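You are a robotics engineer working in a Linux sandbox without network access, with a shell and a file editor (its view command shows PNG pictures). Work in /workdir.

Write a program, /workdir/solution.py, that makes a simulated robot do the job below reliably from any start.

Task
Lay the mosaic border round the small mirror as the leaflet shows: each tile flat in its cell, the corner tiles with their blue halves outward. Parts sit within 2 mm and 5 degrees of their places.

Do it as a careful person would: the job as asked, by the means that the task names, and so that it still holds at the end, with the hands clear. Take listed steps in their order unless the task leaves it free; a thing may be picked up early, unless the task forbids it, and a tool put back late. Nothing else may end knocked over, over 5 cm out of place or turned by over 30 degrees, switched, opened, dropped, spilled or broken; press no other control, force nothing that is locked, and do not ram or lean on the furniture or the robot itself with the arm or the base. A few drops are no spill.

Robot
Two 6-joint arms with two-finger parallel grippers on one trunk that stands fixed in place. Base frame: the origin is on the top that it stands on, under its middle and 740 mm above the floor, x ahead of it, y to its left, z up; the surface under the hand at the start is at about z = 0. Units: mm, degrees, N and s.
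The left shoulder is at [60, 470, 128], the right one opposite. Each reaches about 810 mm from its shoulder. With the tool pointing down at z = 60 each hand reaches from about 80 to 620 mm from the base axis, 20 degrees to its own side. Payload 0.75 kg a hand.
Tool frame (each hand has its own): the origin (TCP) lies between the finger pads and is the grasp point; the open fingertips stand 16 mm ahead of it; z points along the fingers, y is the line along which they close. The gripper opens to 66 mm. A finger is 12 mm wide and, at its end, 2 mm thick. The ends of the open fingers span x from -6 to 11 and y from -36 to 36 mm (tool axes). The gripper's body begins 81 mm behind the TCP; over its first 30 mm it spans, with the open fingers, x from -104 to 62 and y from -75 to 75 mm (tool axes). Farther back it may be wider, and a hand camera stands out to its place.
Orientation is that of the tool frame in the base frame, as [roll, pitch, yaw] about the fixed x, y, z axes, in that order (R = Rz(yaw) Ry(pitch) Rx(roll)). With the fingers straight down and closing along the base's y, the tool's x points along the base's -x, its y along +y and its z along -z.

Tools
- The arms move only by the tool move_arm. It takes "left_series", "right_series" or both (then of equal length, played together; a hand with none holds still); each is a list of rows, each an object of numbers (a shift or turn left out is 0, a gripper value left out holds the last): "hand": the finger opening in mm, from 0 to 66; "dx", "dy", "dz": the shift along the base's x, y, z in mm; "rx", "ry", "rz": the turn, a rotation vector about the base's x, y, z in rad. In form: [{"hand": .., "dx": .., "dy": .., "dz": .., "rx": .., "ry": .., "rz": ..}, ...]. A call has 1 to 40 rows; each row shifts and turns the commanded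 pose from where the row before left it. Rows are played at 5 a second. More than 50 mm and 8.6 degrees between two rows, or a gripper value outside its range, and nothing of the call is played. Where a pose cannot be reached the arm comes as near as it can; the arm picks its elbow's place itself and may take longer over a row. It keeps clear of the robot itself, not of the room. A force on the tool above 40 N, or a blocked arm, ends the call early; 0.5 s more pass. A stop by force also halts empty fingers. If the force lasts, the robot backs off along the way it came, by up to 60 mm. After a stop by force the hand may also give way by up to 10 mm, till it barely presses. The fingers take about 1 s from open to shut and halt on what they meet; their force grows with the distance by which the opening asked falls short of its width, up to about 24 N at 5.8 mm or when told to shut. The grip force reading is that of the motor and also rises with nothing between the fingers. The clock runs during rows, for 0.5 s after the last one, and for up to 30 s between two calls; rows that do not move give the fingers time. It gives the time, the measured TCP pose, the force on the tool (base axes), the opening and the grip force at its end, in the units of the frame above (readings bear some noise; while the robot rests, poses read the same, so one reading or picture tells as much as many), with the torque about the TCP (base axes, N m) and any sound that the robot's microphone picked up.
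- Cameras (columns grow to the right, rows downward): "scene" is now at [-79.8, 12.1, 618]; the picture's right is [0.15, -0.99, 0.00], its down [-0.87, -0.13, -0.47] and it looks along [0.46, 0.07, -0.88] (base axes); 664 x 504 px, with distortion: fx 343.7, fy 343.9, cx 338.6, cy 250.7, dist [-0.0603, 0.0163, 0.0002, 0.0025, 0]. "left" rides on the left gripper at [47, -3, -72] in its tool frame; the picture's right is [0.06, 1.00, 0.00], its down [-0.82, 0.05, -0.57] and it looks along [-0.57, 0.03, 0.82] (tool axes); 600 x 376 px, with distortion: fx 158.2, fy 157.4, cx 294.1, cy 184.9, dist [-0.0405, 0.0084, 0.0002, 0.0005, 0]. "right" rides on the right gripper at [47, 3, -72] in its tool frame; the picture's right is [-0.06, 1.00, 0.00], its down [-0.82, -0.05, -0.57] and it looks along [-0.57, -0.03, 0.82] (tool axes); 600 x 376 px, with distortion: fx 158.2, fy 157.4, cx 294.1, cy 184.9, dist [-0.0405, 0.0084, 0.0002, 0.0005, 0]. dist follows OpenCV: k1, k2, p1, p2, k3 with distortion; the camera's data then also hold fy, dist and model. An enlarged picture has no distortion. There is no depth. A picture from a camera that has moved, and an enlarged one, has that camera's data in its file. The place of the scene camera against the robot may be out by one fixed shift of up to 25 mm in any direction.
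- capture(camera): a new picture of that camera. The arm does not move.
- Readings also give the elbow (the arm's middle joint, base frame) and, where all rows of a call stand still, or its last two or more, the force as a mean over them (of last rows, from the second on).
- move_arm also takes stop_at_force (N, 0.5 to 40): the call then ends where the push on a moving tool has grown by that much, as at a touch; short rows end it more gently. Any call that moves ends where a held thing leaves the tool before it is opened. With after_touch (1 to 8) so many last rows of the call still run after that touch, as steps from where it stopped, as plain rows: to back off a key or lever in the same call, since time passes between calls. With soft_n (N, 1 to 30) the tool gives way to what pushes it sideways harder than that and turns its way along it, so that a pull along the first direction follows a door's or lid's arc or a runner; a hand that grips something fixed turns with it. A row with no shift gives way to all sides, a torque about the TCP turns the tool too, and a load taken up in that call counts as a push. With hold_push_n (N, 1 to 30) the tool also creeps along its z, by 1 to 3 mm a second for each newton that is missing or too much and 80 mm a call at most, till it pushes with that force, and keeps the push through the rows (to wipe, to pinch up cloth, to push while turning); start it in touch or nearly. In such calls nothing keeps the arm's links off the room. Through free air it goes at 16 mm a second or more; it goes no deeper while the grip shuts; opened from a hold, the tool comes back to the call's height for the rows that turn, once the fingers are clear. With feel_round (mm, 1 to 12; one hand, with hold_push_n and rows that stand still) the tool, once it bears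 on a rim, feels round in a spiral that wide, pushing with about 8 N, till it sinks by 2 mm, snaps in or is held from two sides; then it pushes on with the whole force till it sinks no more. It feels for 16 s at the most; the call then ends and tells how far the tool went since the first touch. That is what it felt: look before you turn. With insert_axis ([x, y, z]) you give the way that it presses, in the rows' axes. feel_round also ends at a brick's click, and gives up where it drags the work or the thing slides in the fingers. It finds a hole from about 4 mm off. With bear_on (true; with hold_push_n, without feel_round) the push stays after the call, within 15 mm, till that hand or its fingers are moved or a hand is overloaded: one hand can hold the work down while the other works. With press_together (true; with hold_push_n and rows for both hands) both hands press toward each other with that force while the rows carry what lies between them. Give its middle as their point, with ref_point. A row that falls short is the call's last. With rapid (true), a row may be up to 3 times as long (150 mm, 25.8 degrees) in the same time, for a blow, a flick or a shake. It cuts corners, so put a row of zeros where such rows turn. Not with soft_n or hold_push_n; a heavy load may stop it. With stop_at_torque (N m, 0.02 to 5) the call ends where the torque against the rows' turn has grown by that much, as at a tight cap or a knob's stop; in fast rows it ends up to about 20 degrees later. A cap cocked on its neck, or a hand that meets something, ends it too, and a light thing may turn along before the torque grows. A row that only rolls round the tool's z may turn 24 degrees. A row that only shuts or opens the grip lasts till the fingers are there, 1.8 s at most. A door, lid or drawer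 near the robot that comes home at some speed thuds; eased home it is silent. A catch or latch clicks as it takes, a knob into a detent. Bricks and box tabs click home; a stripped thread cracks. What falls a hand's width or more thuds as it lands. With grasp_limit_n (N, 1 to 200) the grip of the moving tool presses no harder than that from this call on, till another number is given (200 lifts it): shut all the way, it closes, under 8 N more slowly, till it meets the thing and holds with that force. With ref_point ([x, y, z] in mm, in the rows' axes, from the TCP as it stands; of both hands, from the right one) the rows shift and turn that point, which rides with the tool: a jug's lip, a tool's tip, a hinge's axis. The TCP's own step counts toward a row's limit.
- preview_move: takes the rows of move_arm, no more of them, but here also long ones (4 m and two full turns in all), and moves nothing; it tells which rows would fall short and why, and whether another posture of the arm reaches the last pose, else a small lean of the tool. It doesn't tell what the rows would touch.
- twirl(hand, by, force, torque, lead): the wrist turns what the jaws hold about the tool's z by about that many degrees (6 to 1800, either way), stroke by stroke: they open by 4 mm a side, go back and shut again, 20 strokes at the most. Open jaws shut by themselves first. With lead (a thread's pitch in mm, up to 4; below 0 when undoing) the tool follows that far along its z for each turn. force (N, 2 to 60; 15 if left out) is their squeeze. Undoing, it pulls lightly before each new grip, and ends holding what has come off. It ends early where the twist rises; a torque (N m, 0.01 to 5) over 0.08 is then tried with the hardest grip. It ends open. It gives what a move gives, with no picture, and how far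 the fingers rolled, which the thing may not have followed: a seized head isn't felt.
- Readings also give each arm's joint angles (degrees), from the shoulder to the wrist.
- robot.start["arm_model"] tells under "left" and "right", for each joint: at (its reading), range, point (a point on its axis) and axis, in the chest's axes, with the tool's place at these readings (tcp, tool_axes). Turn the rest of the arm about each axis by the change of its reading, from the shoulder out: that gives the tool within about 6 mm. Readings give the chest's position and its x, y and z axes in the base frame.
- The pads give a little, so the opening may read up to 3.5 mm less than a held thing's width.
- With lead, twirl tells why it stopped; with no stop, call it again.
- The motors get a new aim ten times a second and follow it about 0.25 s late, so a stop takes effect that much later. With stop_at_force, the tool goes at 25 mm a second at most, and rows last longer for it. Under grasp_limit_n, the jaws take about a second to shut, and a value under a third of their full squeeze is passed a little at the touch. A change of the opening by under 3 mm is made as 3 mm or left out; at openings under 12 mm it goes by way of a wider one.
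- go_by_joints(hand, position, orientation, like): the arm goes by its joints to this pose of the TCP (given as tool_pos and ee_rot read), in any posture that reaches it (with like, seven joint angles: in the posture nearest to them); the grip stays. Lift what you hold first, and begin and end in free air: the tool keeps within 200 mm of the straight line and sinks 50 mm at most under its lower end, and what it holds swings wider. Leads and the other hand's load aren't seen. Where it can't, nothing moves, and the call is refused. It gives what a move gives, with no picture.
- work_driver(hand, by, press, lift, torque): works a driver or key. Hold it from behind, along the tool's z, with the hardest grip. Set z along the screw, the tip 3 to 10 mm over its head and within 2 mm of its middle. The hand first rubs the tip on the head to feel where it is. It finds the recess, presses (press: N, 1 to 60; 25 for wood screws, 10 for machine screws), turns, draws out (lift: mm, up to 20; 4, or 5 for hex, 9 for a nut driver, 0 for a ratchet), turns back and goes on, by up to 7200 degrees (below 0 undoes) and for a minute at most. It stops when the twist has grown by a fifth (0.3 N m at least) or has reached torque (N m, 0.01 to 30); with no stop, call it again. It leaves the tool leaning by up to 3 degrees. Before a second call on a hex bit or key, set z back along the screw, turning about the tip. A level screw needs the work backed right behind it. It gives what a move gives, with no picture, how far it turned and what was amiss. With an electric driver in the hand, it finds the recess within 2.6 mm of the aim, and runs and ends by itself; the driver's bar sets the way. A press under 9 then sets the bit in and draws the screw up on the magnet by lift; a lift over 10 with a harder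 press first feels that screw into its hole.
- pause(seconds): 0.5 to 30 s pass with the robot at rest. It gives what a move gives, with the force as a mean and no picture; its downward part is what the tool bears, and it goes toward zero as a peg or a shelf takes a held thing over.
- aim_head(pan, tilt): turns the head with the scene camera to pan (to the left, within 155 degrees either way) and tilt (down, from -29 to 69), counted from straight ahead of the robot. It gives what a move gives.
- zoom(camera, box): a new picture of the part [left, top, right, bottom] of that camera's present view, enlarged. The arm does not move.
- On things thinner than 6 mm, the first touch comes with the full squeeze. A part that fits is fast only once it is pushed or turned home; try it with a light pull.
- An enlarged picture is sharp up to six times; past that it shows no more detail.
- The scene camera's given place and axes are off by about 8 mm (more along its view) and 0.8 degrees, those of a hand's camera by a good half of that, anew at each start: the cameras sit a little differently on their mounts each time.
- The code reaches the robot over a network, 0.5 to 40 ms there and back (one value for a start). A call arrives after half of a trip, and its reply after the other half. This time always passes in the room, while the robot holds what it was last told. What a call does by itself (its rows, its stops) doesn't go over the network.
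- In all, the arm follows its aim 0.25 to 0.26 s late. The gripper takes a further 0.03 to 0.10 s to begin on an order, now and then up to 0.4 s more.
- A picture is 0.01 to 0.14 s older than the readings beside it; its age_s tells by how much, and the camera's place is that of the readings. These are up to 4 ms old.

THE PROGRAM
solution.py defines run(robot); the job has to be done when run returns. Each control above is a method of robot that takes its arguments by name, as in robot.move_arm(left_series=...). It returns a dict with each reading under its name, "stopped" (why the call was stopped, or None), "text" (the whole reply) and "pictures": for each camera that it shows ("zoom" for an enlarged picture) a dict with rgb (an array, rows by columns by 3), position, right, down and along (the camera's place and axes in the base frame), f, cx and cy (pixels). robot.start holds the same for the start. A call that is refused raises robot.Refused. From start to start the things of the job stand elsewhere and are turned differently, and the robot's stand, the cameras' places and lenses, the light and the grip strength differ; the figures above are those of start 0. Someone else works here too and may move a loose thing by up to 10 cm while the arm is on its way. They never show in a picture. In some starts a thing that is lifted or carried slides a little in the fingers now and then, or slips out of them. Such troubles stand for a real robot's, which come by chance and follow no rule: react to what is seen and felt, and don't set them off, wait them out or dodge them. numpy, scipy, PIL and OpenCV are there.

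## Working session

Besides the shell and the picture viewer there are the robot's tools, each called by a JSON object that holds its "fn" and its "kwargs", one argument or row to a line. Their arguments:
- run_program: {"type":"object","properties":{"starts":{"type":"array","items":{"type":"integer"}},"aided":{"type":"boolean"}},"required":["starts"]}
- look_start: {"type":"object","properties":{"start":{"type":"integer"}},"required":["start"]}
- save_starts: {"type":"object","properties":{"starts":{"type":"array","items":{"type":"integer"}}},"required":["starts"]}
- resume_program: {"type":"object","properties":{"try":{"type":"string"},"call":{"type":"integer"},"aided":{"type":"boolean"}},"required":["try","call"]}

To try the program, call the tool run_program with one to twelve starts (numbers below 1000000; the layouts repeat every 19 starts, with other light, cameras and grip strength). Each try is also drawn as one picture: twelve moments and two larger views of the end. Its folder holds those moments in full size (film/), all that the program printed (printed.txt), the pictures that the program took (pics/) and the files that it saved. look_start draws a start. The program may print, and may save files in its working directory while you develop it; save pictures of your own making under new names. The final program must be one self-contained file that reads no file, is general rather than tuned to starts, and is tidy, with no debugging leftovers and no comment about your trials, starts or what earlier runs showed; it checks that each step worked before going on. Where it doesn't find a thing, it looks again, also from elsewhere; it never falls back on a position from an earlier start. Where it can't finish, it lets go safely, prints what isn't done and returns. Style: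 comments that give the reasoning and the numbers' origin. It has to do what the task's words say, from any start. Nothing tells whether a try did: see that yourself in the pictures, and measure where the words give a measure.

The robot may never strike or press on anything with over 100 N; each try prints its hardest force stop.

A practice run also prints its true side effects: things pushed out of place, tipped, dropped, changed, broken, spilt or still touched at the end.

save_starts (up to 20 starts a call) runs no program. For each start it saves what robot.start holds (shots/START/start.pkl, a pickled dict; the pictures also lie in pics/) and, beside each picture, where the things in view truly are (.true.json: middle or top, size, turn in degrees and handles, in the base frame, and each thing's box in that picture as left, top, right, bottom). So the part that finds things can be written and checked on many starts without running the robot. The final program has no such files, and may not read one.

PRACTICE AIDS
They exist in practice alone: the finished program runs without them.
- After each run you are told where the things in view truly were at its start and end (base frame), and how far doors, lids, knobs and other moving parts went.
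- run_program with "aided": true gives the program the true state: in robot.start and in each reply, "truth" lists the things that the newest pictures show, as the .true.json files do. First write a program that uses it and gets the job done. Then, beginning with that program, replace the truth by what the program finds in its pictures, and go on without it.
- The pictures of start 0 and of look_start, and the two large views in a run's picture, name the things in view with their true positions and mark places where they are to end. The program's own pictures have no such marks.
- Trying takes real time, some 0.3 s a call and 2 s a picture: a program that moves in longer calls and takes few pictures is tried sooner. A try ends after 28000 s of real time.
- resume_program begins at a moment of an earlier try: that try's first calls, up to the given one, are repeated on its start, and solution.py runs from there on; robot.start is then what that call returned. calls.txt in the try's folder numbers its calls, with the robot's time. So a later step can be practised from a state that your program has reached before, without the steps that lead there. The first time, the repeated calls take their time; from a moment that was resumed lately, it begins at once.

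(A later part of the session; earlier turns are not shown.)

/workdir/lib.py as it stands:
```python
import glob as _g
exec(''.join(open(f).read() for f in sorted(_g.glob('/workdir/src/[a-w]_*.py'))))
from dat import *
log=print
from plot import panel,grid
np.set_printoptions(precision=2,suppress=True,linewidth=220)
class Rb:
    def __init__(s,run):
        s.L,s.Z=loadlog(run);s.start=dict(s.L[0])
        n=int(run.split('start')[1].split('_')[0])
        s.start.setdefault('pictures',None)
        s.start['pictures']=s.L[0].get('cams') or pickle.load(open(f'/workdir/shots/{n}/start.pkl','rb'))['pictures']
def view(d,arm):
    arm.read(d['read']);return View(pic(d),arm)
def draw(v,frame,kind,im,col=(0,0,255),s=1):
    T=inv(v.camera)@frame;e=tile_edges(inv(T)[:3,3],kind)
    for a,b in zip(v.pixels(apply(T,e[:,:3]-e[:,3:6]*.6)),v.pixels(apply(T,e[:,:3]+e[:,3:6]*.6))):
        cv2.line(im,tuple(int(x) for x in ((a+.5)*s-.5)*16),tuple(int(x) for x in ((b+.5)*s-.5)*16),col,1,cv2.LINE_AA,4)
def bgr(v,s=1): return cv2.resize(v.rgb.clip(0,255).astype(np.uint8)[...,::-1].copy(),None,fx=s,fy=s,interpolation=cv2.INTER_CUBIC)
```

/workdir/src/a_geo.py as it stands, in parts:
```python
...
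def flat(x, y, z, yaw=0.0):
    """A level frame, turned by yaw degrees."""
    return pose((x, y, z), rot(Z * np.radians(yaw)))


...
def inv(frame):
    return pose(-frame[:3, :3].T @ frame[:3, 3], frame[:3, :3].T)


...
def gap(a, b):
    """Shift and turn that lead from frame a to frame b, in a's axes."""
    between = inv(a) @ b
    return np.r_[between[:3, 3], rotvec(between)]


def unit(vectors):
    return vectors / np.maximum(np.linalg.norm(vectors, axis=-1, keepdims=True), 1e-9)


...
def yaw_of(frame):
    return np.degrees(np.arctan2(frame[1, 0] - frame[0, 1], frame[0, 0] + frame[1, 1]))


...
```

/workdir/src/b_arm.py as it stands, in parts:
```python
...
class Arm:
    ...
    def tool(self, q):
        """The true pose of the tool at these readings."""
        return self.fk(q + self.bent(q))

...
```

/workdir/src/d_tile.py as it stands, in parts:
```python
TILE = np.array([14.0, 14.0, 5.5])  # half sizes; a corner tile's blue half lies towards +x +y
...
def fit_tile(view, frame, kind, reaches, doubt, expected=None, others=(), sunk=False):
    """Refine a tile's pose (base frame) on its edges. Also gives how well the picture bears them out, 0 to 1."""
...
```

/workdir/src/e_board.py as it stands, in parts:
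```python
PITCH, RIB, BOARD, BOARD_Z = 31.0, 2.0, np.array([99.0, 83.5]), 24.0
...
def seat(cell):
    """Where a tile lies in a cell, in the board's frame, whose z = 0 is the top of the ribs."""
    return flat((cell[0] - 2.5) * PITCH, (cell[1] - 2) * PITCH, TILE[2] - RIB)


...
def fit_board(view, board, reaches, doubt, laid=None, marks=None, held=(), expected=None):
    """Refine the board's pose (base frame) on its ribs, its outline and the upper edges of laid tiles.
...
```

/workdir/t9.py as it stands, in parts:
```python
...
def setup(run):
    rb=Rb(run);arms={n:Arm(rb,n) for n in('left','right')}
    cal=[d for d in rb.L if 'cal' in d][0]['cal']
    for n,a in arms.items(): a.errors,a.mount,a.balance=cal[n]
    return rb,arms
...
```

```bash
cd /workdir && sed -n 360,701p src/g_job.py; cat src/x_log.py; cat build.sh sm.sh t30.py t32.py
```

```text
    def failures(self, tile):
        return [(arm, tool) for arm, tool in self.failed if np.linalg.norm((tool - tile.frame)[:2, 3]) < 22]

    def plan(self, tile):
        """The best way to take a tile: the arm, the grasp, and whether it can be laid from that grasp."""
        best, level, failures = (np.inf,), tilt_of(tile.frame) < 12, self.failures(tile)
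        for pitch in sorted(range(-90, 91, 10), key=abs):
            for arm, count in product(self.arms, range(4)):
                grasp = hold(count, pitch)
                tool = tile.frame @ grasp
                # Leaning far the one way, the hand camera sees the tile's face edge-on.
                cost = (pitch / 25) ** 2 + max(-pitch - 20, 0) / 15 + 0.2 * (arm is not self.working)
                cost += 2 * sum(arm is other and tool[:3, 0] @ before[:3, 0] > 0.8 for other, before in failures)
                if cost >= best[0] or tilt_of(tool) > 36 or tool[2, 2] > 0:
                    continue
                cost += self.effort(arm, tool) + np.clip(3 - self.finger_room(tool, tile), 0, 8) * 3
                if cost < best[0]:
                    ways = self.layings(arm, tile.kind, grasp) if level and abs(pitch) <= 20 else []
                    direct = bool(ways) and ways[0][0] < 3
                    cost += ways[0][0] if direct else 3
                    if cost < best[0]:
                        best = cost, arm, grasp, direct
        if best[0] == np.inf:
            raise Trouble("a tile is out of reach")
        log("  plan", best[1].name, "%.1f" % best[0], best[3], "tool yaw %.0f tilt %.0f" % (yaw_of(tile.frame @ best[2] @ DOWN), tilt_of(tile.frame @ best[2]))) #dbg
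        return best[1:]

    def resting_place(self, arm, tile, grasp):
        """A pose in which to set a tile down on bare ground, from where some arm can lay it."""
        helpers = [a for a in self.arms if any(self.layings(a, tile.kind, hold(count, 0)) for count in range(4))]
        others = np.array([other.frame[:2, 3] for other in self.loose if other is not tile] + [(0, 0)])
        spots = []
        for depth, bare in self.bare.items():
            places = self.ground[::3, ::3][bare[::3, ::3]] * (1, 1, 0) + Z * (self.board[2, 3] - depth + TILE[2])
            reach = {a: np.linalg.norm((places - a.shoulder)[:, :2], axis=1) for a in self.arms}
            room = np.minimum(np.linalg.norm(places[:, None, :2] - others, axis=2).min(1) - 14, self.over_rim(places))
            farthest = np.maximum(reach[arm], np.min([reach[a] for a in helpers or self.arms], axis=0))
            # Between 300 and 520 mm from its shoulder, a hand can turn freely.
            cost = (np.linalg.norm(places - tile.frame[:3, 3], axis=1) / 200 + np.maximum(45 - room, 0) / 4
                    + np.maximum(farthest - 520, 0) / 15 + np.maximum(300 - reach[arm], 0) / 15)
            spots += list(zip(cost[room > 28], places[room > 28]))
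        for _, place in sorted(spots, key=lambda spot: spot[0])[:20]:
            options = []
            for yaw in range(0, 360, 45):
                # The hand leans by 25 degrees at most; the tile then tips the rest of the way by itself.
                tool = flat(*place, yaw) @ grasp
                lean = unit(np.cross(tool[:3, 2], -Z)) * np.radians(max(tilt_of(tool) - 25, 0))
                frame = pose(place, rot(lean) @ flat(0, 0, 0, yaw)[:3, :3])
                frame[2, 3] += place[2] - TILE[2] - apply(frame, CORNERS)[:, 2].min()
                cost = self.effort(arm, frame @ grasp)
                if cost < np.inf:
                    options.append((cost + abs(arm.solve(frame @ grasp)[5] - arm.q[5]) / 200, frame))
            if options:
                return min(options, key=lambda option: option[0])[1]
        raise Trouble("there is no room to set a tile down")

    def pick(self, tile):
        """Take a tile up. Returns whether it can be laid from this grasp."""
        kind = tile.kind
        self.failed.append((None, tile.frame))
        for _ in range(3):
            arm, grasp, direct = self.plan(tile)
            self.use(arm)
            self.failed[-1] = arm, tile.frame @ grasp
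            arm.travel(raised(tile.frame @ grasp, max(CARRY, tile.frame[2, 3] + 55)), CARRY, GAPE)
            before = tile.frame
            self.inspect(arm, tile)
            if tile.kind != kind:
                raise Trouble("the tile is of another kind")
            # Plan again if it lies otherwise than it seemed from afar.
            if np.degrees(np.linalg.norm(gap(before, tile.frame)[3:])) < 12:
                break
            tile.exact = False
        arm.settle(pose(Z * 14) @ tile.frame @ grasp, 2)
        before = tile.frame
        self.inspect(arm, tile)
        if np.linalg.norm(gap(before, tile.frame) * [1, 1, 1, 30, 30, 30]) > 9 or tile.kind != kind:
            raise Trouble("the tile has moved")
        arm.settle(tile.frame @ grasp, 1.3)
        arm.grip(0)
        log("   gripped", arm.opening, "off", gap(tile.frame @ grasp, arm.here())[:3]) #dbg
        self.held = inv(arm.here()) @ tile.frame
        self.held[1, 3] = 0
        self.gripped, self.source = None, tile.frame
        arm.rise(CARRY)
        self.see_held(arm.look(NEAR), kind)
        self.robot.mark(kind="held", held=self.held, tkind=tile.kind) #dbg
        self.failed.pop()
        return direct

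    def holding(self):
        """The pads give a little: on a tile of 28 mm the opening reads about 27."""
        return self.held is not None and 23 < self.working.opening < 30

    def see_held(self, view, kind):
        """Measure how the tile sits in the fingers, where it may have slid."""
        if not self.holding():
            raise Trouble("the tile isn't in the fingers")
        tool, others = view.arm.tool(view.q), self.laid_poses()
        frame, borne = tool @ self.held, 0
        if self.gripped is not None:
            frame, borne, _ = fit_tile(view, frame, kind, (0.8, 0.5), (0.5,) * 6, tool @ self.gripped, others)
        if borne < 0.65:
            frame, borne, _ = fit_tile(view, tool @ self.held, kind, (3, 2, 1, 0.6), (2, 2, 2, 3, 3, 3), others=others)
            fit = find_tile(view, frame, kind) if borne < 0.65 else None
            if fit and fit[1] > borne and fit[3] == kind:
                frame, borne = same_way(kind, fit[4], tool @ self.held), fit[1]
            self.gripped = inv(tool) @ frame
        change = gap(self.held, inv(tool) @ frame) #dbg
        log("   held", (inv(tool) @ frame)[:3, 3], "change", change[:3], np.degrees(change[3:]), "borne %.2f" % borne, "open", view.opening) #dbg
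        if borne < 0.45:
            raise Trouble("the tile isn't seen in the fingers")
        self.held = inv(tool) @ frame

    def let_go(self, opening):
        arm = self.working
        arm.grip(opening)
        self.held = None
        arm.rise(arm.here()[2, 3] + 24)

    def put(self, frame):
        """Lower the held tile into a pose on the ground and let go of it. Returns where it was let go."""
        arm, above = self.working, pose(Z * 10) @ frame @ inv(self.held)
        arm.travel(above, CARRY)
        arm.follow([arm.lowered(share * (arm.here()[2, 3] - above[2, 3] + 10)) for share in (0.5, 0.8, 1)], touch=True)
        place = self.carried()[:2, 3]
        self.let_go(GAPE)
        return place

    def set_down(self, tile):
        """Put the held tile flat on bare ground, to be taken anew."""
        frame = self.resting_place(self.working, tile, inv(self.held))
        log("  set down at", frame[:3, 3], tilt_of(frame)) #dbg
        tile.frame, tile.exact = flat(*self.put(frame), frame[2, 3], yaw_of(frame)), False

    def see_both(self, kind, box, reaches, marks=None, sunk=0.0):
        """One picture tells both where the board is and where the held tile is, whatever the arm's errors."""
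        view = self.working.look(box)
        self.see_held(view, kind)
        self.robot.mark(kind="both", held=self.held, tkind=kind) #dbg
        if not self.follow_board(view, reaches, marks, [self.carried()], sunk):
            raise Trouble("the board isn't where it was")
        return view

    def carried(self):
        return self.working.here() @ self.held

    def align(self, home):
        """Bring the hovering tile to where the shoulder alone will lower it into its cell. False if it is there.

        Each small step of the wrist scatters by about 0.4 mm, so steps are made till one lands well.
        """
        arm, goal = self.working, self.board @ pose(Z * RIB) @ home
        for steps in range(10):
            tile = self.carried()
            height = tile[2, 3] - goal[2, 3]
            landing = arm.tool(arm.lowered(height + 0.5)) @ self.held
            off = np.r_[goal[:3, 3] - landing[:3, 3], rotvec(goal[:3, :3] @ landing[:3, :3].T)]
            if np.linalg.norm(off[:2]) < 0.35 - 0.07 * bool(steps) and abs(off[5]) < np.radians(0.6) and height < 6:
                break
            q = arm.step(arm.q, tile[:3, 3], [3, 4, 5], [0, 1, 5], off)
            arm.follow([q if 1.2 < height < 5 else q + arm.lowered(height - 3) - arm.q])
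        return steps > 0

    def insert(self, kind, home, marks):
        """From just over its cell, lower the held tile into it. True if it went in."""
        arm = self.working
        for _ in range(3):
            self.see_both(kind, NEAR, (2, 1.2, 0.8), marks)
            log("   low", self.dbg_error(home)) #dbg
            if not self.align(home):
                break
        depth = (self.carried() - self.board @ home)[2, 3] + 0.5
        arm.follow([arm.lowered(depth * share) for share in (0.3, 0.6, 0.85, 1)], touch=True)
        # On touching, the arm flexes, and its readings go on down by as much as they say the tile is under the floor.
        self.see_both(kind, NEAR, (2, 1.2, 0.8), marks, max((self.board @ home - self.carried())[2, 3], 0))
        foot = CORNERS[CORNERS[:, 2] < 0]
        off = apply(inv(self.board @ home) @ self.carried(), foot)
        log("   down", self.dbg_error(home), "out %.2f top %.2f" % ((abs(off) - TILE)[:, :2].max(), off[:, 2].max() + TILE[2]), "push", arm.push) #dbg
        return (abs(off) - TILE)[:, :2].max() < PLAY + 0.1 and off[:, 2].max() + TILE[2] < 3.5

    def over(self, home, height):
        """The tool's pose that has the held tile's foot so high over the ribs of its cell."""
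        return self.board @ pose(Z * (RIB + height)) @ home @ inv(self.held)

    def approach(self, kind, cell, home):
        """Look into a cell, and return the laid tiles that can serve as landmarks once the held one hides it.

        These may have shifted in their cells, so they are measured anew against this cell's ribs.
        """
        arm, tool = self.working, self.over(home, 19)
        # 31 mm past the cell, an upright hand has its camera right over the rib between cell and neighbour.
        sites = [pose(unit(tool[:3, 0] * (1, 1, 0)) * -past) @ tool for past in (31 - 35 * tool[2, 0], 18, 9)]
        arm.travel(next((site for site in sites if arm.room(arm.solve(site)) > 0), tool), CARRY)
        view = self.see_both(kind, MIDDLE, (6, 3, 1.5, 0.8))
        if cell_state(view, self.board, cell, self.laid_poses() + [self.carried()]) == "filled":
            raise Trouble("something lies in the cell")
        marks = []
        for other, frame in self.laid.items():
            if np.linalg.norm((frame - home)[:2, 3]) < 70:
                boxes = [self.board @ box for box in self.laid.values() if box is not frame] + [self.carried()]
                seen, borne, score = fit_tile(view, self.board @ frame, KIND[other], (1.8, 1, 0.6),
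                                              (1, 1, 0.01, 0.01, 0.01, 2), others=boxes, sunk=True)
                seen = inv(self.board) @ seen
                log("   mark", other, (seen - seat(other))[:2, 3], "was", (frame - seat(other))[:2, 3], "%.2f %.1f" % (borne, score)) #dbg
                if borne > 0.7 and score > 9:
                    self.laid[other] = seat(other) @ flat(*np.clip((seen - seat(other))[:2, 3], -1, 1), 0, yaw_of(seen))
                    marks.append(other)
        return marks or None

    def lay(self, tile):
        """Lay the held tile in a cell for its kind, and see that it is seated."""
        arm = self.working
        ways = self.layings(arm, tile.kind, inv(self.held))
        if not ways:
            return self.set_down(tile)
        _, cell, count = ways[0]
        home = seat(cell) @ quarter(count)
        log("  lay", cell, count) #dbg
        for attempt in range(9):
            # The wrist's small steps tilt the tile little by little, and it may slide: so start afresh now and then.
            if attempt % 3 == 0 or tilt_of(inv(self.board) @ self.carried()) > 2:
                marks = self.approach(tile.kind, cell, home)
                arm.settle(self.over(home, 14), 1.1)
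                arm.travel(self.over(home, 3.5))
            else:
                arm.follow([arm.lowered(-5)])
            if self.insert(tile.kind, home, marks):
                break
        else:
            raise Trouble("the tile won't go into its cell")
        arm.grip(GAPE - 4); arm.look(NEAR); self.robot.mark(kind="released", held=self.held, tkind=tile.kind) #dbg
        self.let_go(GAPE - 4)
        self.loose.remove(tile)
        self.laid[cell] = home
        self.verify(cell)

    def dbg_error(self, home): #dbg
        frame = inv(self.board) @ self.carried() #dbg
        return np.r_[frame[:3, 3] - home[:3, 3], np.degrees(rotvec(frame[:3, :3] @ home[:3, :3].T))] #dbg
 #dbg
    def verify(self, cell):
        """A tile that isn't seated counts as loose again, to be taken up and laid anew."""
        seated = self.check_cell(cell)
        log("   LAID" if seated else "   PERCHED", cell, self.robot.near(self.board @ self.laid[cell])) #dbg
        if not seated:
            self.loose.append(Loose(KIND[cell], self.board @ self.laid.pop(cell), 3, True))

    def review(self):
        """Look over the whole border once more, and closely at any tile that is in doubt."""
        doubted = set(self.laid)
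        for arm in self.arms[::-1] if self.working is self.arms[1] else self.arms:
            view = self.find_board(arm)
            for cell in list(doubted):
                lie = self.lie_of(view, cell)
                if lie and lie[1] and tilt_of(lie[0]) < 2.2 and abs(gap(self.laid[cell], lie[0])[:3]).max() < 1.5:
                    doubted.remove(cell)
        for cell in sorted(doubted, key=lambda cell: (self.board @ seat(cell))[1, 3] * -self.working.side):
            self.verify(cell)

    def recover(self, tile):
        """After a mishap: rise, put down what is still held, and look at everything anew if things may have changed."""
        arm, handled = self.working, self.held is not None
        arm.rise(CARRY + 10)
        if arm.lost:
            arm.travel(self.parking(arm), 130)
            arm.anchor(arm.solve(self.parking(arm)))
        if self.holding():
            self.find_board(arm)
            self.set_down(tile)
        self.held = None
        if handled or tile is None:
            arm.grip(66)
            self.survey()
        elif tile in self.loose and len(self.failures(tile)) >= (2 if tile.votes > 0.7 else 1):
            self.loose.remove(tile)

    def next_tile(self, kind):
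        """Tiles that lie on the board are in the way and go first; doubtful and troublesome ones go last."""
        for _ in range(2):
            tiles = [tile for tile in self.loose if tile.kind == kind]
            if tiles:
                return min(tiles, key=lambda tile: 2 * len(self.failures(tile)) + 7 * (tile.votes <= 0.7)
                           - 5 * (self.over_rim(tile.frame[:3, 3]) < 0) + (tile.frame[1, 3] * self.working.side < 0))
            self.survey()
        raise Trouble(f"no {kind} tile is to be seen")

    def work(self):
        for arm in self.arms:
            arm.anchor(arm.solve(self.parking(arm)))
        for attempt in range(3):
            try:
                self.prepare()
                self.survey()
                break
            except Trouble as trouble:
                log("TROUBLE", trouble) #dbg
                if attempt == 2:
                    raise
        tile, mishap, most, idle = None, False, 0, 0
        while idle < 16:
            idle = 0 if len(self.laid) > most else idle + 1
            most = max(most, len(self.laid))
            try:
                if mishap:
                    self.recover(tile)
                tile, mishap = None, False
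                kind = next((kind for kind in ORDER if self.open_cells(kind)), None)
                if kind is None:
                    self.review()
                    if len(self.laid) == len(RING):
                        return
                    continue
                tile = self.next_tile(kind)
                log(kind, tile.frame[:3, 3], "call", len(self.robot.log)) #dbg
                (self.lay if self.pick(tile) else self.set_down)(tile)
            except Trouble as trouble:
                log("TROUBLE", trouble, "call", len(self.robot.log)) #dbg
                mishap = True
        raise Trouble("no headway")

    def withdraw(self):
        """Put a tile that is still held back where it came from, and take the hand clear of the work."""
        for _ in range(3):
            try:
                if self.holding():
                    self.put(self.source)
                return self.use(None)
            except (Trouble, self.robot.Refused) as trouble:
                print("While withdrawing:", trouble)


def run(robot):
    job = Job(robot)
    try:
        job.work()
    except (Trouble, robot.Refused) as trouble:
        print("Stopped:", trouble)
    job.withdraw()
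    missing = [f"{len(job.open_cells(kind))} {kind}" for kind in ORDER if job.open_cells(kind)]
    print("Tiles not laid: " + ", ".join(missing) if missing else "The border is laid.")


import pickle, traceback
np.set_printoptions(precision=2,suppress=True,linewidth=200)
_dbg=open('dbg.txt','w')
def log(*a): print(*a,file=_dbg,flush=True)
class Spy:
    """dev only: records every call"""
    def __init__(s,robot):
        s._r=robot; s.start=robot.start; s.Refused=robot.Refused; s.log=[]; s.truth={}
        s._rec('start',{},robot.start)
        s.log[0]['cams']={k:{a:b for a,b in p.items() if a!='rgb'} for k,p in robot.start['pictures'].items()}
    def _rec(s,name,kw,r):
        d={a:b for a,b in r.items() if a not in('text','pictures')}
        d['tag']=name; d['kw']=kw; d['n']=len(s.log); s.log.append(d)
        if name=='zoom': d['hand']=kw['camera']; d['box']=kw['box']; d['kind']=''
        if r.get('truth'): s.truth=r['truth']
        if r.get('stopped') or 'out of reach' in r['text'] or 'leant' in r['text'] or 'short' in r['text'] or 'thud' in r['text']: log('ROBOT SAYS',d['n'],r.get('stopped'),'|',r['text'][-200:].replace('\n',' / ') if not r.get('stopped') else '')
    def __getattr__(s,name):
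        def f(**kw):
            r=getattr(s._r,name)(**kw); s._rec(name,kw,r); return r
        return f
    def near(s,frame):
        T=[t for t in s.truth if 'tile' in t['name']]
        if not T: return ''
        t=min(T,key=lambda t:np.linalg.norm(np.array(t['centre'][:2])-frame[:2,3])); return 'TRUE %s d %.0f tilt %s z %s'%(t['name'].split()[0],np.linalg.norm(np.array(t['centre'][:2])-frame[:2,3]),t['tilt'],t['foot_top_z'])
    def mark(s,**k): s.log[-1].update(k)
    def save(s): pickle.dump(s.log,open('log.pkl','wb'))
_run=run
def run(robot):
    robot=Spy(robot)
    try: _run(robot)
    except Exception: log(traceback.format_exc()); raise
    finally: robot.save()
#!/bin/bash
cd /workdir
if [ "$1" = final ]; then cat src/[a-w]_*.py | grep -v '#dbg$' > solution.py; else cat src/[a-x]_*.py > solution.py; fi
python3 -m py_compile solution.py && wc -l solution.py
#!/bin/bash
# summary of runs: ./sm.sh 015
for d in runs/$1_start*; do
echo "== $d  $(tail -1 $d/printed.txt)  lays $(grep -c '^  lay' $d/dbg.txt) downs $(grep -c '   down' $d/dbg.txt) setdowns $(grep -c 'set down' $d/dbg.txt) checks $(grep -c '   check' $d/dbg.txt) perched $(grep -c PERCHED $d/dbg.txt)"
grep -nE "TROUBLE|ROBOT SAYS|PERCHED|Traceback|Error" $d/dbg.txt | cut -c1-200
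grep -n "   LAID" $d/dbg.txt | grep TRUE | grep -v "tilt 0 z \[22.0, 33.0\]" | head -${2:-3}
done
# laid offset (check) less the estimate at 'down', along the tool's x (toward the camera), by kind
from t9 import *
import re,collections
A=collections.defaultdict(list)
num=lambda s:[float(x) for x in re.findall(r'-?\d+\.?\d*(?:e-?\d+)?',s)]
for run in sys.argv[1:]:
    rb,arms=setup(run)
    downs=[];last=None
    for l in open(f'runs/{run}/dbg.txt'):
        if l.startswith('   down'): last=num(l)
        elif l.startswith('   check') and last: downs.append((last,num(l.split('True')[0].split('False')[0])));last=None
        elif l.startswith('TROUBLE') or 'PERCHED' in l: last=None
    Z=[d for d in rb.Z if d['kind']!='released'];B=[(a,b) for a,b in zip(Z,Z[1:]) if a['kind']=='both' and b['kind']=='laid']
    k=0
    for a,b in B:
        if k>=len(downs) or tuple(downs[k][1][:2])!=b['cell']: continue
        dn,ch=downs[k];k+=1
        arm=arms[a['hand']];v=view(a,arm);t=inv(a['board'])@arm.tool(v.q);x=unit(t[:2,0]);y=np.array([-x[1],x[0]])
        e=np.array(ch[2:4])-dn[:2]
        A[a['tkind']].append((e@x,e@y,dn[2],ch[6]>2.2,a['held'][2,3],np.array(ch[2:4])@x))
for k,v in A.items():
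    v=np.array(v,float);s=v[v[:,3]==0]
    print(k,len(v),'perched',int(v[:,3].sum()),'along %.2f+-%.2f across %.2f+-%.2f down z %.2f+-%.2f held z %.1f+-%.1f final x %.2f+-%.2f'%(s[:,0].mean(),s[:,0].std(),s[:,1].mean(),s[:,1].std(),s[:,2].mean(),s[:,2].std(),s[:,4].mean(),s[:,4].std(),s[:,5].mean(),s[:,5].std()),'perched along',v[v[:,3]==1,0])
from t9 import *
def job_at(run,n=None):
    rb=Rb(run);job=Job(rb);rb.mark=lambda **k:0;rb.near=lambda f:''
    cal=[d for d in rb.L if 'cal' in d][0]['cal']
    for a in job.arms: a.errors,a.mount,a.balance=cal[a.name]
    d=[d for d in rb.Z if 'laid' in d and d.get('board') is not None and (n is None or d['n']<=n)][-1]
    job.board=job.plane=d['board'];job.laid=d['laid'];job.working=job.arms[d['hand']=='right']
    return rb,job
if __name__=='__main__':
    rb,job=job_at('017_start18')
    print(job.board[:3,3],job.open_cells('blue'))
    for cell in ((0,2),(0,3)):
      for a in job.arms:
        for count in range(4):
            t=[job.board@seat(cell)@quarter(count)@hold(0,p) for p in range(-40,41,10)]
            print(cell,a.name,count,'yaw %.0f'%yaw_of(t[4]@DOWN),np.array([a.room(a.solve(x)) for x in t]).round(1),np.array([job.effort(a,x) for x in t]).round(1))
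```

```bash
cd /workdir && cat t9.py ed.py; ./sm.sh 017 0; python3 t30.py 017_start10 017_start12 017_start2 017_start4 017_start6 017_start18; python3 t32.py
```

```text
from lib import *
import sys
def setup(run):
    rb=Rb(run);arms={n:Arm(rb,n) for n in('left','right')}
    cal=[d for d in rb.L if 'cal' in d][0]['cal']
    for n,a in arms.items(): a.errors,a.mount,a.balance=cal[n]
    return rb,arms
def drawb(v,board,im,s=1):
    T=inv(v.camera)@board
    for e,col in((RIBS,(255,0,255)),(rim_points(inv(T)[:3,3]),(0,255,0))):
        for a in v.pixels(apply(T,e[:,:3])):
            if abs(a).max()<2000: cv2.circle(im,tuple(int(x) for x in ((a+.5)*s-.5)*16),20,col,-1,cv2.LINE_AA,4)
if __name__=='__main__':
    ims=[]
    for run in sys.argv[1:]:
        rb,arms=setup(run)
        for d in rb.Z:
            if d['kind']!='laid':continue
            v=view(d,arms[d['hand']]);laid=list(d['laid'].values());home=d['home']
            b,sp,ag,tr=fit_board(v,d['board'],(4,2,1,.8),(3,3,2,.5,.5,1.5),laid,[d['board']@home])
            fr,borne,_=fit_tile(v,b@home,d['tkind'],(2,1,.6),(1,1,1.5,3,3,3),others=[b@f for _,f in laid])
            f=inv(b)@fr
            print(d['n'],d['cell'],d['tkind'],'board',gap(d['board'],b)[:3],ag,tr,'sd',np.sqrt(np.diag(inv(home)[:3,:3]@sp[:3,:3]@home[:3,:3])),'tile',f[:3,3]-home[:3,3],np.degrees(rotvec(f[:3,:3]@home[:3,:3].T)),'%.2f'%borne)
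            im=bgr(v);draw(v,fr,d['tkind'],im);drawb(v,b,im);cv2.putText(im,str(d['n']),(5,20),0,.6,(255,255,255));ims.append(im)
    grid(ims[:12],3)
class Ed:
    def __init__(s,p): s.p='/workdir/src/'+p; s.s=open(s.p).read()
    def sub(s,a,b):
        assert s.s.count(a)==1,(s.s.count(a),a)
        s.s=s.s.replace(a,b)
    def between(s,a,b,new):
        assert s.s.count(a)==1,(s.s.count(a),a)
        i=s.s.index(a); j=s.s.index(b,i); s.s=s.s[:i]+new+s.s[j:]
    def __enter__(s): return s
    def __exit__(s,t,v,tb):
        if t is None: open(s.p,'w').write(s.s)
== runs/017_start10  The border is laid.  lays 21 downs 25 setdowns 3 checks 23 perched 2
416:   PERCHED (0, 1) TRUE yellow d 8 tilt 5 z [15.0, 28.0]
482:   PERCHED (5, 2) TRUE blue d 9 tilt 6 z [22.0, 36.0]
555:TROUBLE the board isn't where it was call 724
638:TROUBLE the tile isn't where it was call 838
641:TROUBLE the tile isn't where it was call 841
== runs/017_start12  The border is laid.  lays 18 downs 25 setdowns 1 checks 23 perched 0
== runs/017_start18  Tiles not laid: 1 blue, 2 white  lays 16 downs 23 setdowns 19 checks 18 perched 1
358:TROUBLE the tile isn't where it was call 526
526:   PERCHED (2, 4) TRUE blue d 3 tilt 10 z [17.0, 33.0]
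== runs/017_start2  The border is laid.  lays 19 downs 23 setdowns 6 checks 25 perched 1
318:   PERCHED (5, 3) TRUE yellow d 7 tilt 5 z [22.0, 36.0]
523:TROUBLE the tile has moved call 703
== runs/017_start4  The border is laid.  lays 18 downs 30 setdowns 2 checks 26 perched 0
477:TROUBLE the tile has moved call 694
== runs/017_start6  The border is laid.  lays 21 downs 25 setdowns 5 checks 28 perched 1
371:ROBOT SAYS 495 stopped in row 3 (left hand): the held thing left the tool; the commanded pose is now the measured one | 
372:TROUBLE stopped in row 3 (left hand): the held thing left the tool; the commanded pose is now the measured one call 496
573:TROUBLE the board isn't where it was call 732
612:TROUBLE something is under the hand call 787
727:   PERCHED (5, 2) TRUE yellow d 28 tilt 0 z [22.0, 33.0]
765:TROUBLE the tile is of another kind call 951
corner 24 perched 0 along 0.55+-0.39 across 0.08+-0.27 down z -0.05+-0.73 held z 15.4+-1.1 final x 0.44+-0.16 perched along []
teal 24 perched 0 along 0.37+-0.35 across -0.00+-0.28 down z 0.48+-0.76 held z 15.1+-0.8 final x 0.32+-0.32 perched along []
yellow 26 perched 2 along 0.33+-0.35 across -0.07+-0.36 down z 0.53+-0.66 held z 15.3+-1.2 final x 0.32+-0.19 perched along [0.16 0.45]
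blue 26 perched 3 along 0.30+-0.41 across 0.16+-0.46 down z 0.52+-0.56 held z 15.0+-1.2 final x 0.26+-0.45 perched along [ 1.97  0.19 -0.11]
white 10 perched 0 along 0.43+-0.43 across -0.08+-0.26 down z 0.16+-0.94 held z 15.3+-1.1 final x 0.36+-0.18 perched along []
[194.31  25.1   22.35] [(0, 2)]
(0, 2) left 0 yaw 11 [-9.1 -8.1 -6.  -3.2  0.4  4.6  9.1  3.8 -2.3] [inf inf inf inf 2.2 0.6 0.9 2.2 inf]
(0, 2) left 1 yaw 101 [ -5.8  -4.3  -3.9  -3.1  -2.1  -2.1  -0.5  -2.8 -20.2] [inf inf inf inf inf inf inf inf inf]
(0, 2) left 2 yaw -169 [ 4.4  3.6 -1.8 -6.5 -9.7 -9.1 -7.2 -6.  -7.9] [3.7 2.3 inf inf inf inf inf inf inf]
(0, 2) left 3 yaw -79 [-14.2  -2.1  -1.   -2.2  -1.9  -0.    2.7   0.8 -99. ] [inf inf inf inf inf inf 1.8 3.9 inf]
(0, 2) right 0 yaw 11 [-9.1 -8.1 -6.  -3.2  0.4  4.6  9.1  3.8 -2.3] [inf inf inf inf 2.2 0.6 0.9 2.2 inf]
(0, 2) right 1 yaw 101 [ -6.1  -0.9  -1.2  -0.6  -2.1  -2.1  -0.5  -0.  -99. ] [inf inf inf inf inf inf inf inf inf]
(0, 2) right 2 yaw -169 [ 4.4  3.6 -1.8 -6.5 -9.7 -9.1 -7.2 -6.  -7.9] [3.7 2.3 inf inf inf inf inf inf inf]
(0, 2) right 3 yaw -79 [-99.   -1.2  -1.   -2.2  -1.9  -0.    2.7   0.8  -6.4] [inf inf inf inf inf inf 1.8 3.9 inf]
(0, 3) left 0 yaw 11 [-7.1 -6.3 -4.7 -2.1  1.2  5.2  9.5  3.7 -2.4] [inf inf inf inf 1.4 0.6 0.9 2.3 inf]
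(0, 3) left 1 yaw 101 [ -4.1  -3.9  -3.4  -2.5  -1.1   1.4   2.4  -4.9 -36.8] [inf inf inf inf inf 1.8 2.  inf inf]
(0, 3) left 2 yaw -169 [ 4.3  4.1 -1.1 -5.3 -7.5 -7.2 -5.8 -4.8 -8. ] [3.7 2.2 inf inf inf inf inf inf inf]
(0, 3) left 3 yaw -79 [-31.1  -4.2  -1.3  -0.7  -1.3  -2.3  -1.6   0.2  -5.4] [inf inf inf inf inf inf inf 4.6 inf]
(0, 3) right 0 yaw 11 [-7.1 -6.3 -4.7 -2.1  1.2  5.2  9.5  3.7 -2.4] [inf inf inf inf 1.4 0.6 0.9 2.3 inf]
(0, 3) right 1 yaw 101 [ -5.4  -0.5  -1.9  -2.2  -0.8   1.7   2.4 -99.  -99. ] [inf inf inf inf inf 1.4 2.3 inf inf]
(0, 3) right 2 yaw -169 [ 4.3  4.1 -1.1 -5.3 -7.5 -7.2 -5.8 -4.8 -8. ] [3.7 2.2 inf inf inf inf inf inf inf]
(0, 3) right 3 yaw -79 [-99.  -99.   -1.3  -0.7  -1.3  -2.3  -1.6   0.2  -5.8] [inf inf inf inf inf inf inf 4.6 inf]
```

```bash
cd /workdir && cat lib.py dat.py plot.py t23.py; cat > t33.py <<'E'
# released pictures: tile fitted as seated in its cell vs. held estimate just before
from t9 import *
import collections
A=collections.defaultdict(list)
for run in sys.argv[1:]:
    rb,arms=setup(run)
    Zs=rb.Z
    for a,b in zip(Zs,Zs[1:]):
        if b['kind']!='released' or a['kind']!='both': continue
        arm=arms[a['hand']];va=view(a,arm);vb=view(b,arm);kind=a['tkind']
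        board=a['board'];tile=arm.tool(va.q)@a['held']
        on=inv(board)@tile
        laid=a['laid']
        expected=board
        bb,_,ag,tr=fit_board(vb,board,(2,1.2,.8),(2,2,1,.3,.3,.7),laid,None,[tile],expected)
        start=bb@flat(on[0,3],on[1,3],TILE[2]-RIB,yaw_of(on))
        oth=[bb@f for f in laid.values()]
        fr,borne,_=fit_tile(vb,start,kind,(1.5,.8,.6),(1,1,.01,.01,.01,2),others=oth)
        fr2,borne2,_=fit_tile(vb,start,kind,(1.5,.8,.6),(1,1,2,1,1,2),others=oth)
        t=inv(board)@arm.tool(va.q);x=unit(t[:2,0]);y=np.array([-x[1],x[0]])
        e=(inv(bb)@fr-on)[:2,3];e2=(inv(bb)@fr2-on)[:3,3]
        cell=tuple(np.rint(on[:2,3]/PITCH+(2.5,2)).astype(int))
        o=(inv(bb)@fr-seat(cell))[:2,3]
        g=gap(board,bb)
        print(run,b['n'],kind,cell,'down z %.2f'%(on[2,3]-3.5),'seated-fit minus down: along %.2f across %.2f'%(e@x,e@y),'free: along %.2f z %.2f'%(e2[:2]@x,(inv(bb)@fr2)[2,3]-3.5),'offset along %.2f'%(o@x),'%.2f %.2f'%(borne,borne2),'board shift along %.2f z %.2f'%(g[:2]@x,g[2]))
        A[kind].append((on[2,3]-3.5,e@x,e@y,e2[:2]@x,(inv(bb)@fr2)[2,3]-3.5,o@x,g[:2]@x))
for k,v in A.items(): print(k,np.median(v,0),np.std(v,0))
E
python3 t33.py 017_start12 017_start2 017_start4 | tail -45
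```

```text
import glob as _g
exec(''.join(open(f).read() for f in sorted(_g.glob('/workdir/src/[a-w]_*.py'))))
from dat import *
log=print
from plot import panel,grid
np.set_printoptions(precision=2,suppress=True,linewidth=220)
class Rb:
    def __init__(s,run):
        s.L,s.Z=loadlog(run);s.start=dict(s.L[0])
        n=int(run.split('start')[1].split('_')[0])
        s.start.setdefault('pictures',None)
        s.start['pictures']=s.L[0].get('cams') or pickle.load(open(f'/workdir/shots/{n}/start.pkl','rb'))['pictures']
def view(d,arm):
    arm.read(d['read']);return View(pic(d),arm)
def draw(v,frame,kind,im,col=(0,0,255),s=1):
    T=inv(v.camera)@frame;e=tile_edges(inv(T)[:3,3],kind)
    for a,b in zip(v.pixels(apply(T,e[:,:3]-e[:,3:6]*.6)),v.pixels(apply(T,e[:,:3]+e[:,3:6]*.6))):
        cv2.line(im,tuple(int(x) for x in ((a+.5)*s-.5)*16),tuple(int(x) for x in ((b+.5)*s-.5)*16),col,1,cv2.LINE_AA,4)
def bgr(v,s=1): return cv2.resize(v.rgb.clip(0,255).astype(np.uint8)[...,::-1].copy(),None,fx=s,fy=s,interpolation=cv2.INTER_CUBIC)
import pickle,glob,json,numpy as np,cv2
def loadlog(run):
    L=pickle.load(open(f'/workdir/runs/{run}/log.pkl','rb'))
    F=sorted(glob.glob(f'/workdir/runs/{run}/pics/*_zoom.png'),key=lambda p:int(p.split('/')[-1].split('_')[0]))
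    Z=[d for d in L if d['tag']=='zoom'];assert len(F)==len(Z),(len(F),len(Z))
    last=None
    for d in L:
        if 'left_tool_pos' in d:last=d
        elif d['tag']=='zoom': d['read']=last
    for d,f in zip(Z,F): d['file']=f[:-4]
    return L,Z
def pic(path):
    if isinstance(path,dict): path=path['file']
    p=json.load(open(path+'.json'));p['rgb']=cv2.imread(path+'.png')[...,::-1].copy();return p
import numpy as np, cv2
COL=[(200,80,0),(0,120,255),(0,160,0),(0,0,220),(160,0,160),(90,90,90),(160,160,0),(0,0,0)]
def panel(series,w=520,h=330,title='',lines=True):
    im=np.full((h,w,3),255,np.uint8)
    S=[(np.arange(len(s)),np.asarray(s,float)) if not isinstance(s,tuple) else (np.asarray(s[0],float),np.asarray(s[1],float)) for s in series]
    xs=np.concatenate([s[0] for s in S]);ys=np.concatenate([s[1] for s in S])
    x0,x1,y0,y1=np.nanmin(xs),np.nanmax(xs),np.nanmin(ys),np.nanmax(ys)
    if y1==y0:y1+=1
    if x1==x0:x1+=1
    X=lambda x:(50+(x-x0)/(x1-x0)*(w-60)).astype(int); Y=lambda y:(h-20-(y-y0)/(y1-y0)*(h-40)).astype(int)
    for v in np.linspace(y0,y1,5):
        y=int(Y(np.array(v)));cv2.line(im,(50,y),(w-10,y),(225,225,225));cv2.putText(im,'%.4g'%v,(0,y+4),0,0.38,(0,0,0))
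    for v in np.linspace(x0,x1,5):
        x=int(X(np.array(v)));cv2.line(im,(x,20),(x,h-20),(225,225,225));cv2.putText(im,'%.4g'%v,(x-20,h-5),0,0.38,(0,0,0))
    for k,(x,y) in enumerate(S):
        ok=np.isfinite(y);p=np.c_[X(x[ok]),Y(y[ok])].astype(np.int32)
        if lines:cv2.polylines(im,[p],False,COL[k%8],1,cv2.LINE_AA)
        for a in p:cv2.circle(im,tuple(int(v) for v in a),2,COL[k%8],-1)
    cv2.putText(im,title,(60,14),0,0.5,(0,0,0))
    return im
def grid(ps,cols,out='/tmp/a.png'):
    h=max(p.shape[0] for p in ps);w=max(p.shape[1] for p in ps)
    W=np.zeros((h*((len(ps)+cols-1)//cols),w*min(cols,len(ps)),3),np.uint8)
    for j,p in enumerate(ps): W[h*(j//cols):h*(j//cols)+p.shape[0],w*(j%cols):w*(j%cols)+p.shape[1]]=p
    cv2.imwrite(out,W)
# enlarged crop with held tile, laid tiles and ribs:  t23.py run n,n x0 y0 x1 y1 scale
from t9 import *
rb,arms=setup(sys.argv[1]);ns=[int(n) for n in sys.argv[2].split(',')]
x0,y0,x1,y1,s=map(int,sys.argv[3:8])
ims=[]
for n in ns:
    d=[d for d in rb.Z if d['n']<=n][-1]
    a=arms[d['hand']];v=view(d,a);im=bgr(v,s)
    if 'held' in d: draw(v,a.tool(v.q)@d['held'],d['tkind'],im,s=s)
    if 'board0' in d:
        drawb(v,d['board'],im,s)
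        for c,f in d['laid'].items():
            if np.linalg.norm((d['board']@f-a.tool(v.q))[:2,3])<80: draw(v,d['board']@f,KIND[c],im,(255,255,255),s)
    im=im[y0*s:y1*s,x0*s:x1*s].copy()
    cv2.putText(im,'%d %s'%(d['n'],d['kind']),(5,20),0,.6,(255,255,255));ims.append(im)
grid(ims,min(len(ims),3))
017_start12 706 blue (np.int64(5), np.int64(2)) down z 0.93 seated-fit minus down: along -0.28 across -0.47 free: along -0.40 z -0.19 offset along 0.38 0.91 0.93 board shift along -0.48 z 0.31
017_start12 730 white (np.int64(5), np.int64(1)) down z -0.34 seated-fit minus down: along 0.52 across 0.26 free: along -0.13 z -1.12 offset along 0.55 0.80 0.98 board shift along -0.07 z 0.25
017_start12 757 white (np.int64(0), np.int64(3)) down z 0.79 seated-fit minus down: along 0.51 across 0.05 free: along 0.66 z 0.05 offset along 0.42 0.93 0.98 board shift along -0.03 z -0.27
017_start2 130 corner (np.int64(5), np.int64(4)) down z -1.23 seated-fit minus down: along 1.15 across -0.18 free: along 0.57 z -1.01 offset along 0.45 0.82 0.90 board shift along -0.10 z 0.15
017_start2 170 corner (np.int64(5), np.int64(0)) down z 0.44 seated-fit minus down: along 0.57 across 0.15 free: along 0.07 z -0.89 offset along 0.49 0.85 0.92 board shift along -0.00 z 0.12
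017_start2 201 corner (np.int64(0), np.int64(4)) down z -0.35 seated-fit minus down: along 1.11 across 0.25 free: along 0.48 z -0.90 offset along 0.66 0.80 0.94 board shift along -0.07 z 0.50
017_start2 239 corner (np.int64(0), np.int64(0)) down z -0.95 seated-fit minus down: along 0.99 across 0.34 free: along 0.38 z -0.93 offset along 0.49 0.85 0.98 board shift along -0.06 z 0.10
017_start2 284 teal (np.int64(1), np.int64(4)) down z 0.72 seated-fit minus down: along 0.71 across -0.13 free: along 0.48 z -0.07 offset along 0.14 0.93 0.94 board shift along -0.03 z 0.31
017_start2 327 teal (np.int64(4), np.int64(0)) down z 0.61 seated-fit minus down: along -0.00 across -0.76 free: along -0.27 z -0.32 offset along -0.30 0.80 0.87 board shift along -0.06 z -0.14
017_start2 368 teal (np.int64(4), np.int64(4)) down z 0.17 seated-fit minus down: along 0.18 across 0.18 free: along 0.62 z 0.56 offset along -0.56 0.74 0.74 board shift along -0.09 z -0.14
017_start2 410 teal (np.int64(1), np.int64(0)) down z 0.37 seated-fit minus down: along 0.37 across -0.12 free: along 0.36 z -0.11 offset along 0.43 0.95 0.97 board shift along 0.00 z 0.11
017_start2 442 yellow (np.int64(5), np.int64(3)) down z 0.11 seated-fit minus down: along 0.50 across -0.26 free: along 0.17 z -0.06 offset along 1.08 0.84 0.87 board shift along 0.07 z 0.15
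017_start2 479 yellow (np.int64(5), np.int64(3)) down z -0.40 seated-fit minus down: along 0.75 across -0.39 free: along 0.30 z -0.51 offset along 0.41 0.90 0.85 board shift along -0.02 z 0.18
017_start2 525 yellow (np.int64(2), np.int64(0)) down z 1.20 seated-fit minus down: along 0.31 across -0.13 free: along 0.45 z 0.14 offset along 0.17 0.90 0.97 board shift along 0.16 z 0.20
017_start2 561 yellow (np.int64(0), np.int64(1)) down z 0.94 seated-fit minus down: along 0.33 across -0.02 free: along 0.18 z -0.22 offset along 0.33 0.74 0.74 board shift along -0.10 z 0.02
017_start2 595 yellow (np.int64(3), np.int64(4)) down z 0.92 seated-fit minus down: along -0.07 across -0.06 free: along -0.15 z -0.26 offset along -0.36 0.89 0.90 board shift along -0.07 z -0.07
017_start2 629 blue (np.int64(3), np.int64(0)) down z 0.06 seated-fit minus down: along 0.67 across -0.42 free: along -1.03 z -2.18 offset along 0.65 0.72 0.82 board shift along -0.22 z -0.00
017_start2 691 blue (np.int64(2), np.int64(4)) down z 1.46 seated-fit minus down: along 0.45 across 0.25 free: along -1.21 z -1.78 offset along 0.55 0.67 0.89 board shift along 0.34 z 0.72
017_start2 770 blue (np.int64(5), np.int64(2)) down z 0.15 seated-fit minus down: along 0.74 across -0.18 free: along 0.07 z -1.12 offset along 0.17 0.78 0.89 board shift along -0.19 z 0.58
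017_start2 814 blue (np.int64(0), np.int64(2)) down z 0.39 seated-fit minus down: along 0.56 across 0.46 free: along 0.50 z 0.24 offset along 0.21 0.82 0.87 board shift along 0.31 z 0.17
017_start2 856 white (np.int64(0), np.int64(3)) down z 0.28 seated-fit minus down: along 0.48 across -0.13 free: along 0.32 z -0.34 offset along 0.41 0.92 0.99 board shift along 0.10 z 0.09
017_start2 911 white (np.int64(5), np.int64(1)) down z 0.42 seated-fit minus down: along 0.95 across 0.06 free: along 0.73 z -0.39 offset along 0.54 0.88 0.93 board shift along -0.91 z -0.76
017_start4 113 corner (np.int64(5), np.int64(4)) down z -0.54 seated-fit minus down: along 0.95 across 0.13 free: along 0.48 z -0.92 offset along 0.49 0.89 0.97 board shift along 0.04 z 0.18
017_start4 162 corner (np.int64(5), np.int64(0)) down z -0.53 seated-fit minus down: along 0.60 across 0.12 free: along 0.08 z -0.88 offset along 0.55 0.89 0.97 board shift along -0.03 z 0.11
017_start4 210 corner (np.int64(0), np.int64(0)) down z -1.26 seated-fit minus down: along 0.91 across -0.12 free: along 0.20 z -1.24 offset along 0.64 0.79 0.91 board shift along 0.02 z 0.18
017_start4 241 corner (np.int64(0), np.int64(4)) down z -1.27 seated-fit minus down: along 0.94 across 0.04 free: along 0.48 z -0.75 offset along 0.78 0.78 0.81 board shift along -0.04 z 0.11
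017_start4 321 teal (np.int64(1), np.int64(0)) down z -0.52 seated-fit minus down: along 0.62 across -0.12 free: along 0.51 z -0.32 offset along 0.59 0.75 0.84 board shift along -0.06 z 0.10
017_start4 374 teal (np.int64(1), np.int64(4)) down z 0.42 seated-fit minus down: along 0.16 across -0.09 free: along 0.03 z -0.25 offset along -0.37 0.89 0.90 board shift along 0.06 z 0.12
017_start4 406 teal (np.int64(4), np.int64(4)) down z 1.41 seated-fit minus down: along 0.48 across -0.10 free: along 0.15 z -0.56 offset along 0.37 0.91 0.94 board shift along 0.05 z 0.29
017_start4 494 teal (np.int64(4), np.int64(0)) down z 0.56 seated-fit minus down: along 0.50 across -0.00 free: along 0.06 z -0.39 offset along 0.47 0.90 0.95 board shift along -0.07 z 0.23
017_start4 549 yellow (np.int64(5), np.int64(3)) down z 0.33 seated-fit minus down: along 0.24 across 0.57 free: along 0.33 z 0.05 offset along -0.03 0.83 0.84 board shift along -0.00 z -0.60
017_start4 576 yellow (np.int64(3), np.int64(4)) down z 2.07 seated-fit minus down: along -0.53 across -0.86 free: along -0.81 z -0.45 offset along 0.13 0.90 0.92 board shift along 0.10 z 0.16
017_start4 615 yellow (np.int64(0), np.int64(1)) down z 0.68 seated-fit minus down: along 0.10 across -0.79 free: along -0.04 z -0.22 offset along 0.13 0.90 0.91 board shift along -0.13 z 0.44
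017_start4 683 yellow (np.int64(2), np.int64(0)) down z -0.35 seated-fit minus down: along 0.70 across -0.22 free: along 0.54 z -0.30 offset along 0.74 0.94 0.97 board shift along 0.10 z 0.31
017_start4 719 blue (np.int64(2), np.int64(4)) down z 0.70 seated-fit minus down: along 0.21 across -0.05 free: along 0.22 z -0.02 offset along -0.03 0.90 0.93 board shift along 0.01 z 0.07
017_start4 775 blue (np.int64(3), np.int64(0)) down z 1.55 seated-fit minus down: along 0.12 across -0.02 free: along 1.25 z 1.85 offset along -0.48 0.74 0.91 board shift along 0.14 z -0.02
017_start4 815 blue (np.int64(5), np.int64(2)) down z 0.50 seated-fit minus down: along 0.18 across 0.27 free: along 0.86 z 1.10 offset along -0.29 0.77 0.86 board shift along -0.17 z -0.23
017_start4 878 blue (np.int64(0), np.int64(2)) down z 0.60 seated-fit minus down: along 0.04 across 0.05 free: along -0.37 z -0.49 offset along 0.58 0.82 0.88 board shift along -0.00 z 0.33
017_start4 914 white (np.int64(0), np.int64(3)) down z -0.58 seated-fit minus down: along 0.59 across 0.20 free: along 0.35 z -0.51 offset along 0.55 0.89 0.94 board shift along -0.39 z 0.08
017_start4 959 white (np.int64(5), np.int64(1)) down z -0.06 seated-fit minus down: along 0.83 across 0.20 free: along 0.58 z -0.51 offset along 0.21 0.90 0.99 board shift along -0.64 z 0.14
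corner [-0.53  0.87  0.13  0.24 -0.91  0.53 -0.03] [0.63 0.34 0.17 0.32 0.16 0.14 0.07]
teal [ 0.49  0.27 -0.11  0.11 -0.18  0.07 -0.06] [0.75 0.36 0.24 0.31 0.59 0.4  0.09]
yellow [ 0.36  0.33 -0.22  0.22 -0.22  0.24 -0.  ] [0.68 0.35 0.39 0.37 0.28 0.35 0.13]
blue [ 0.55  0.33 -0.02 -0.32 -0.8   0.3   0.  ] [0.6  0.33 0.27 0.71 1.2  0.41 0.22]
white [ 0.11  0.56  0.13  0.46 -0.45  0.48 -0.23] [0.46 0.18 0.13 0.29 0.35 0.12 0.36]
```

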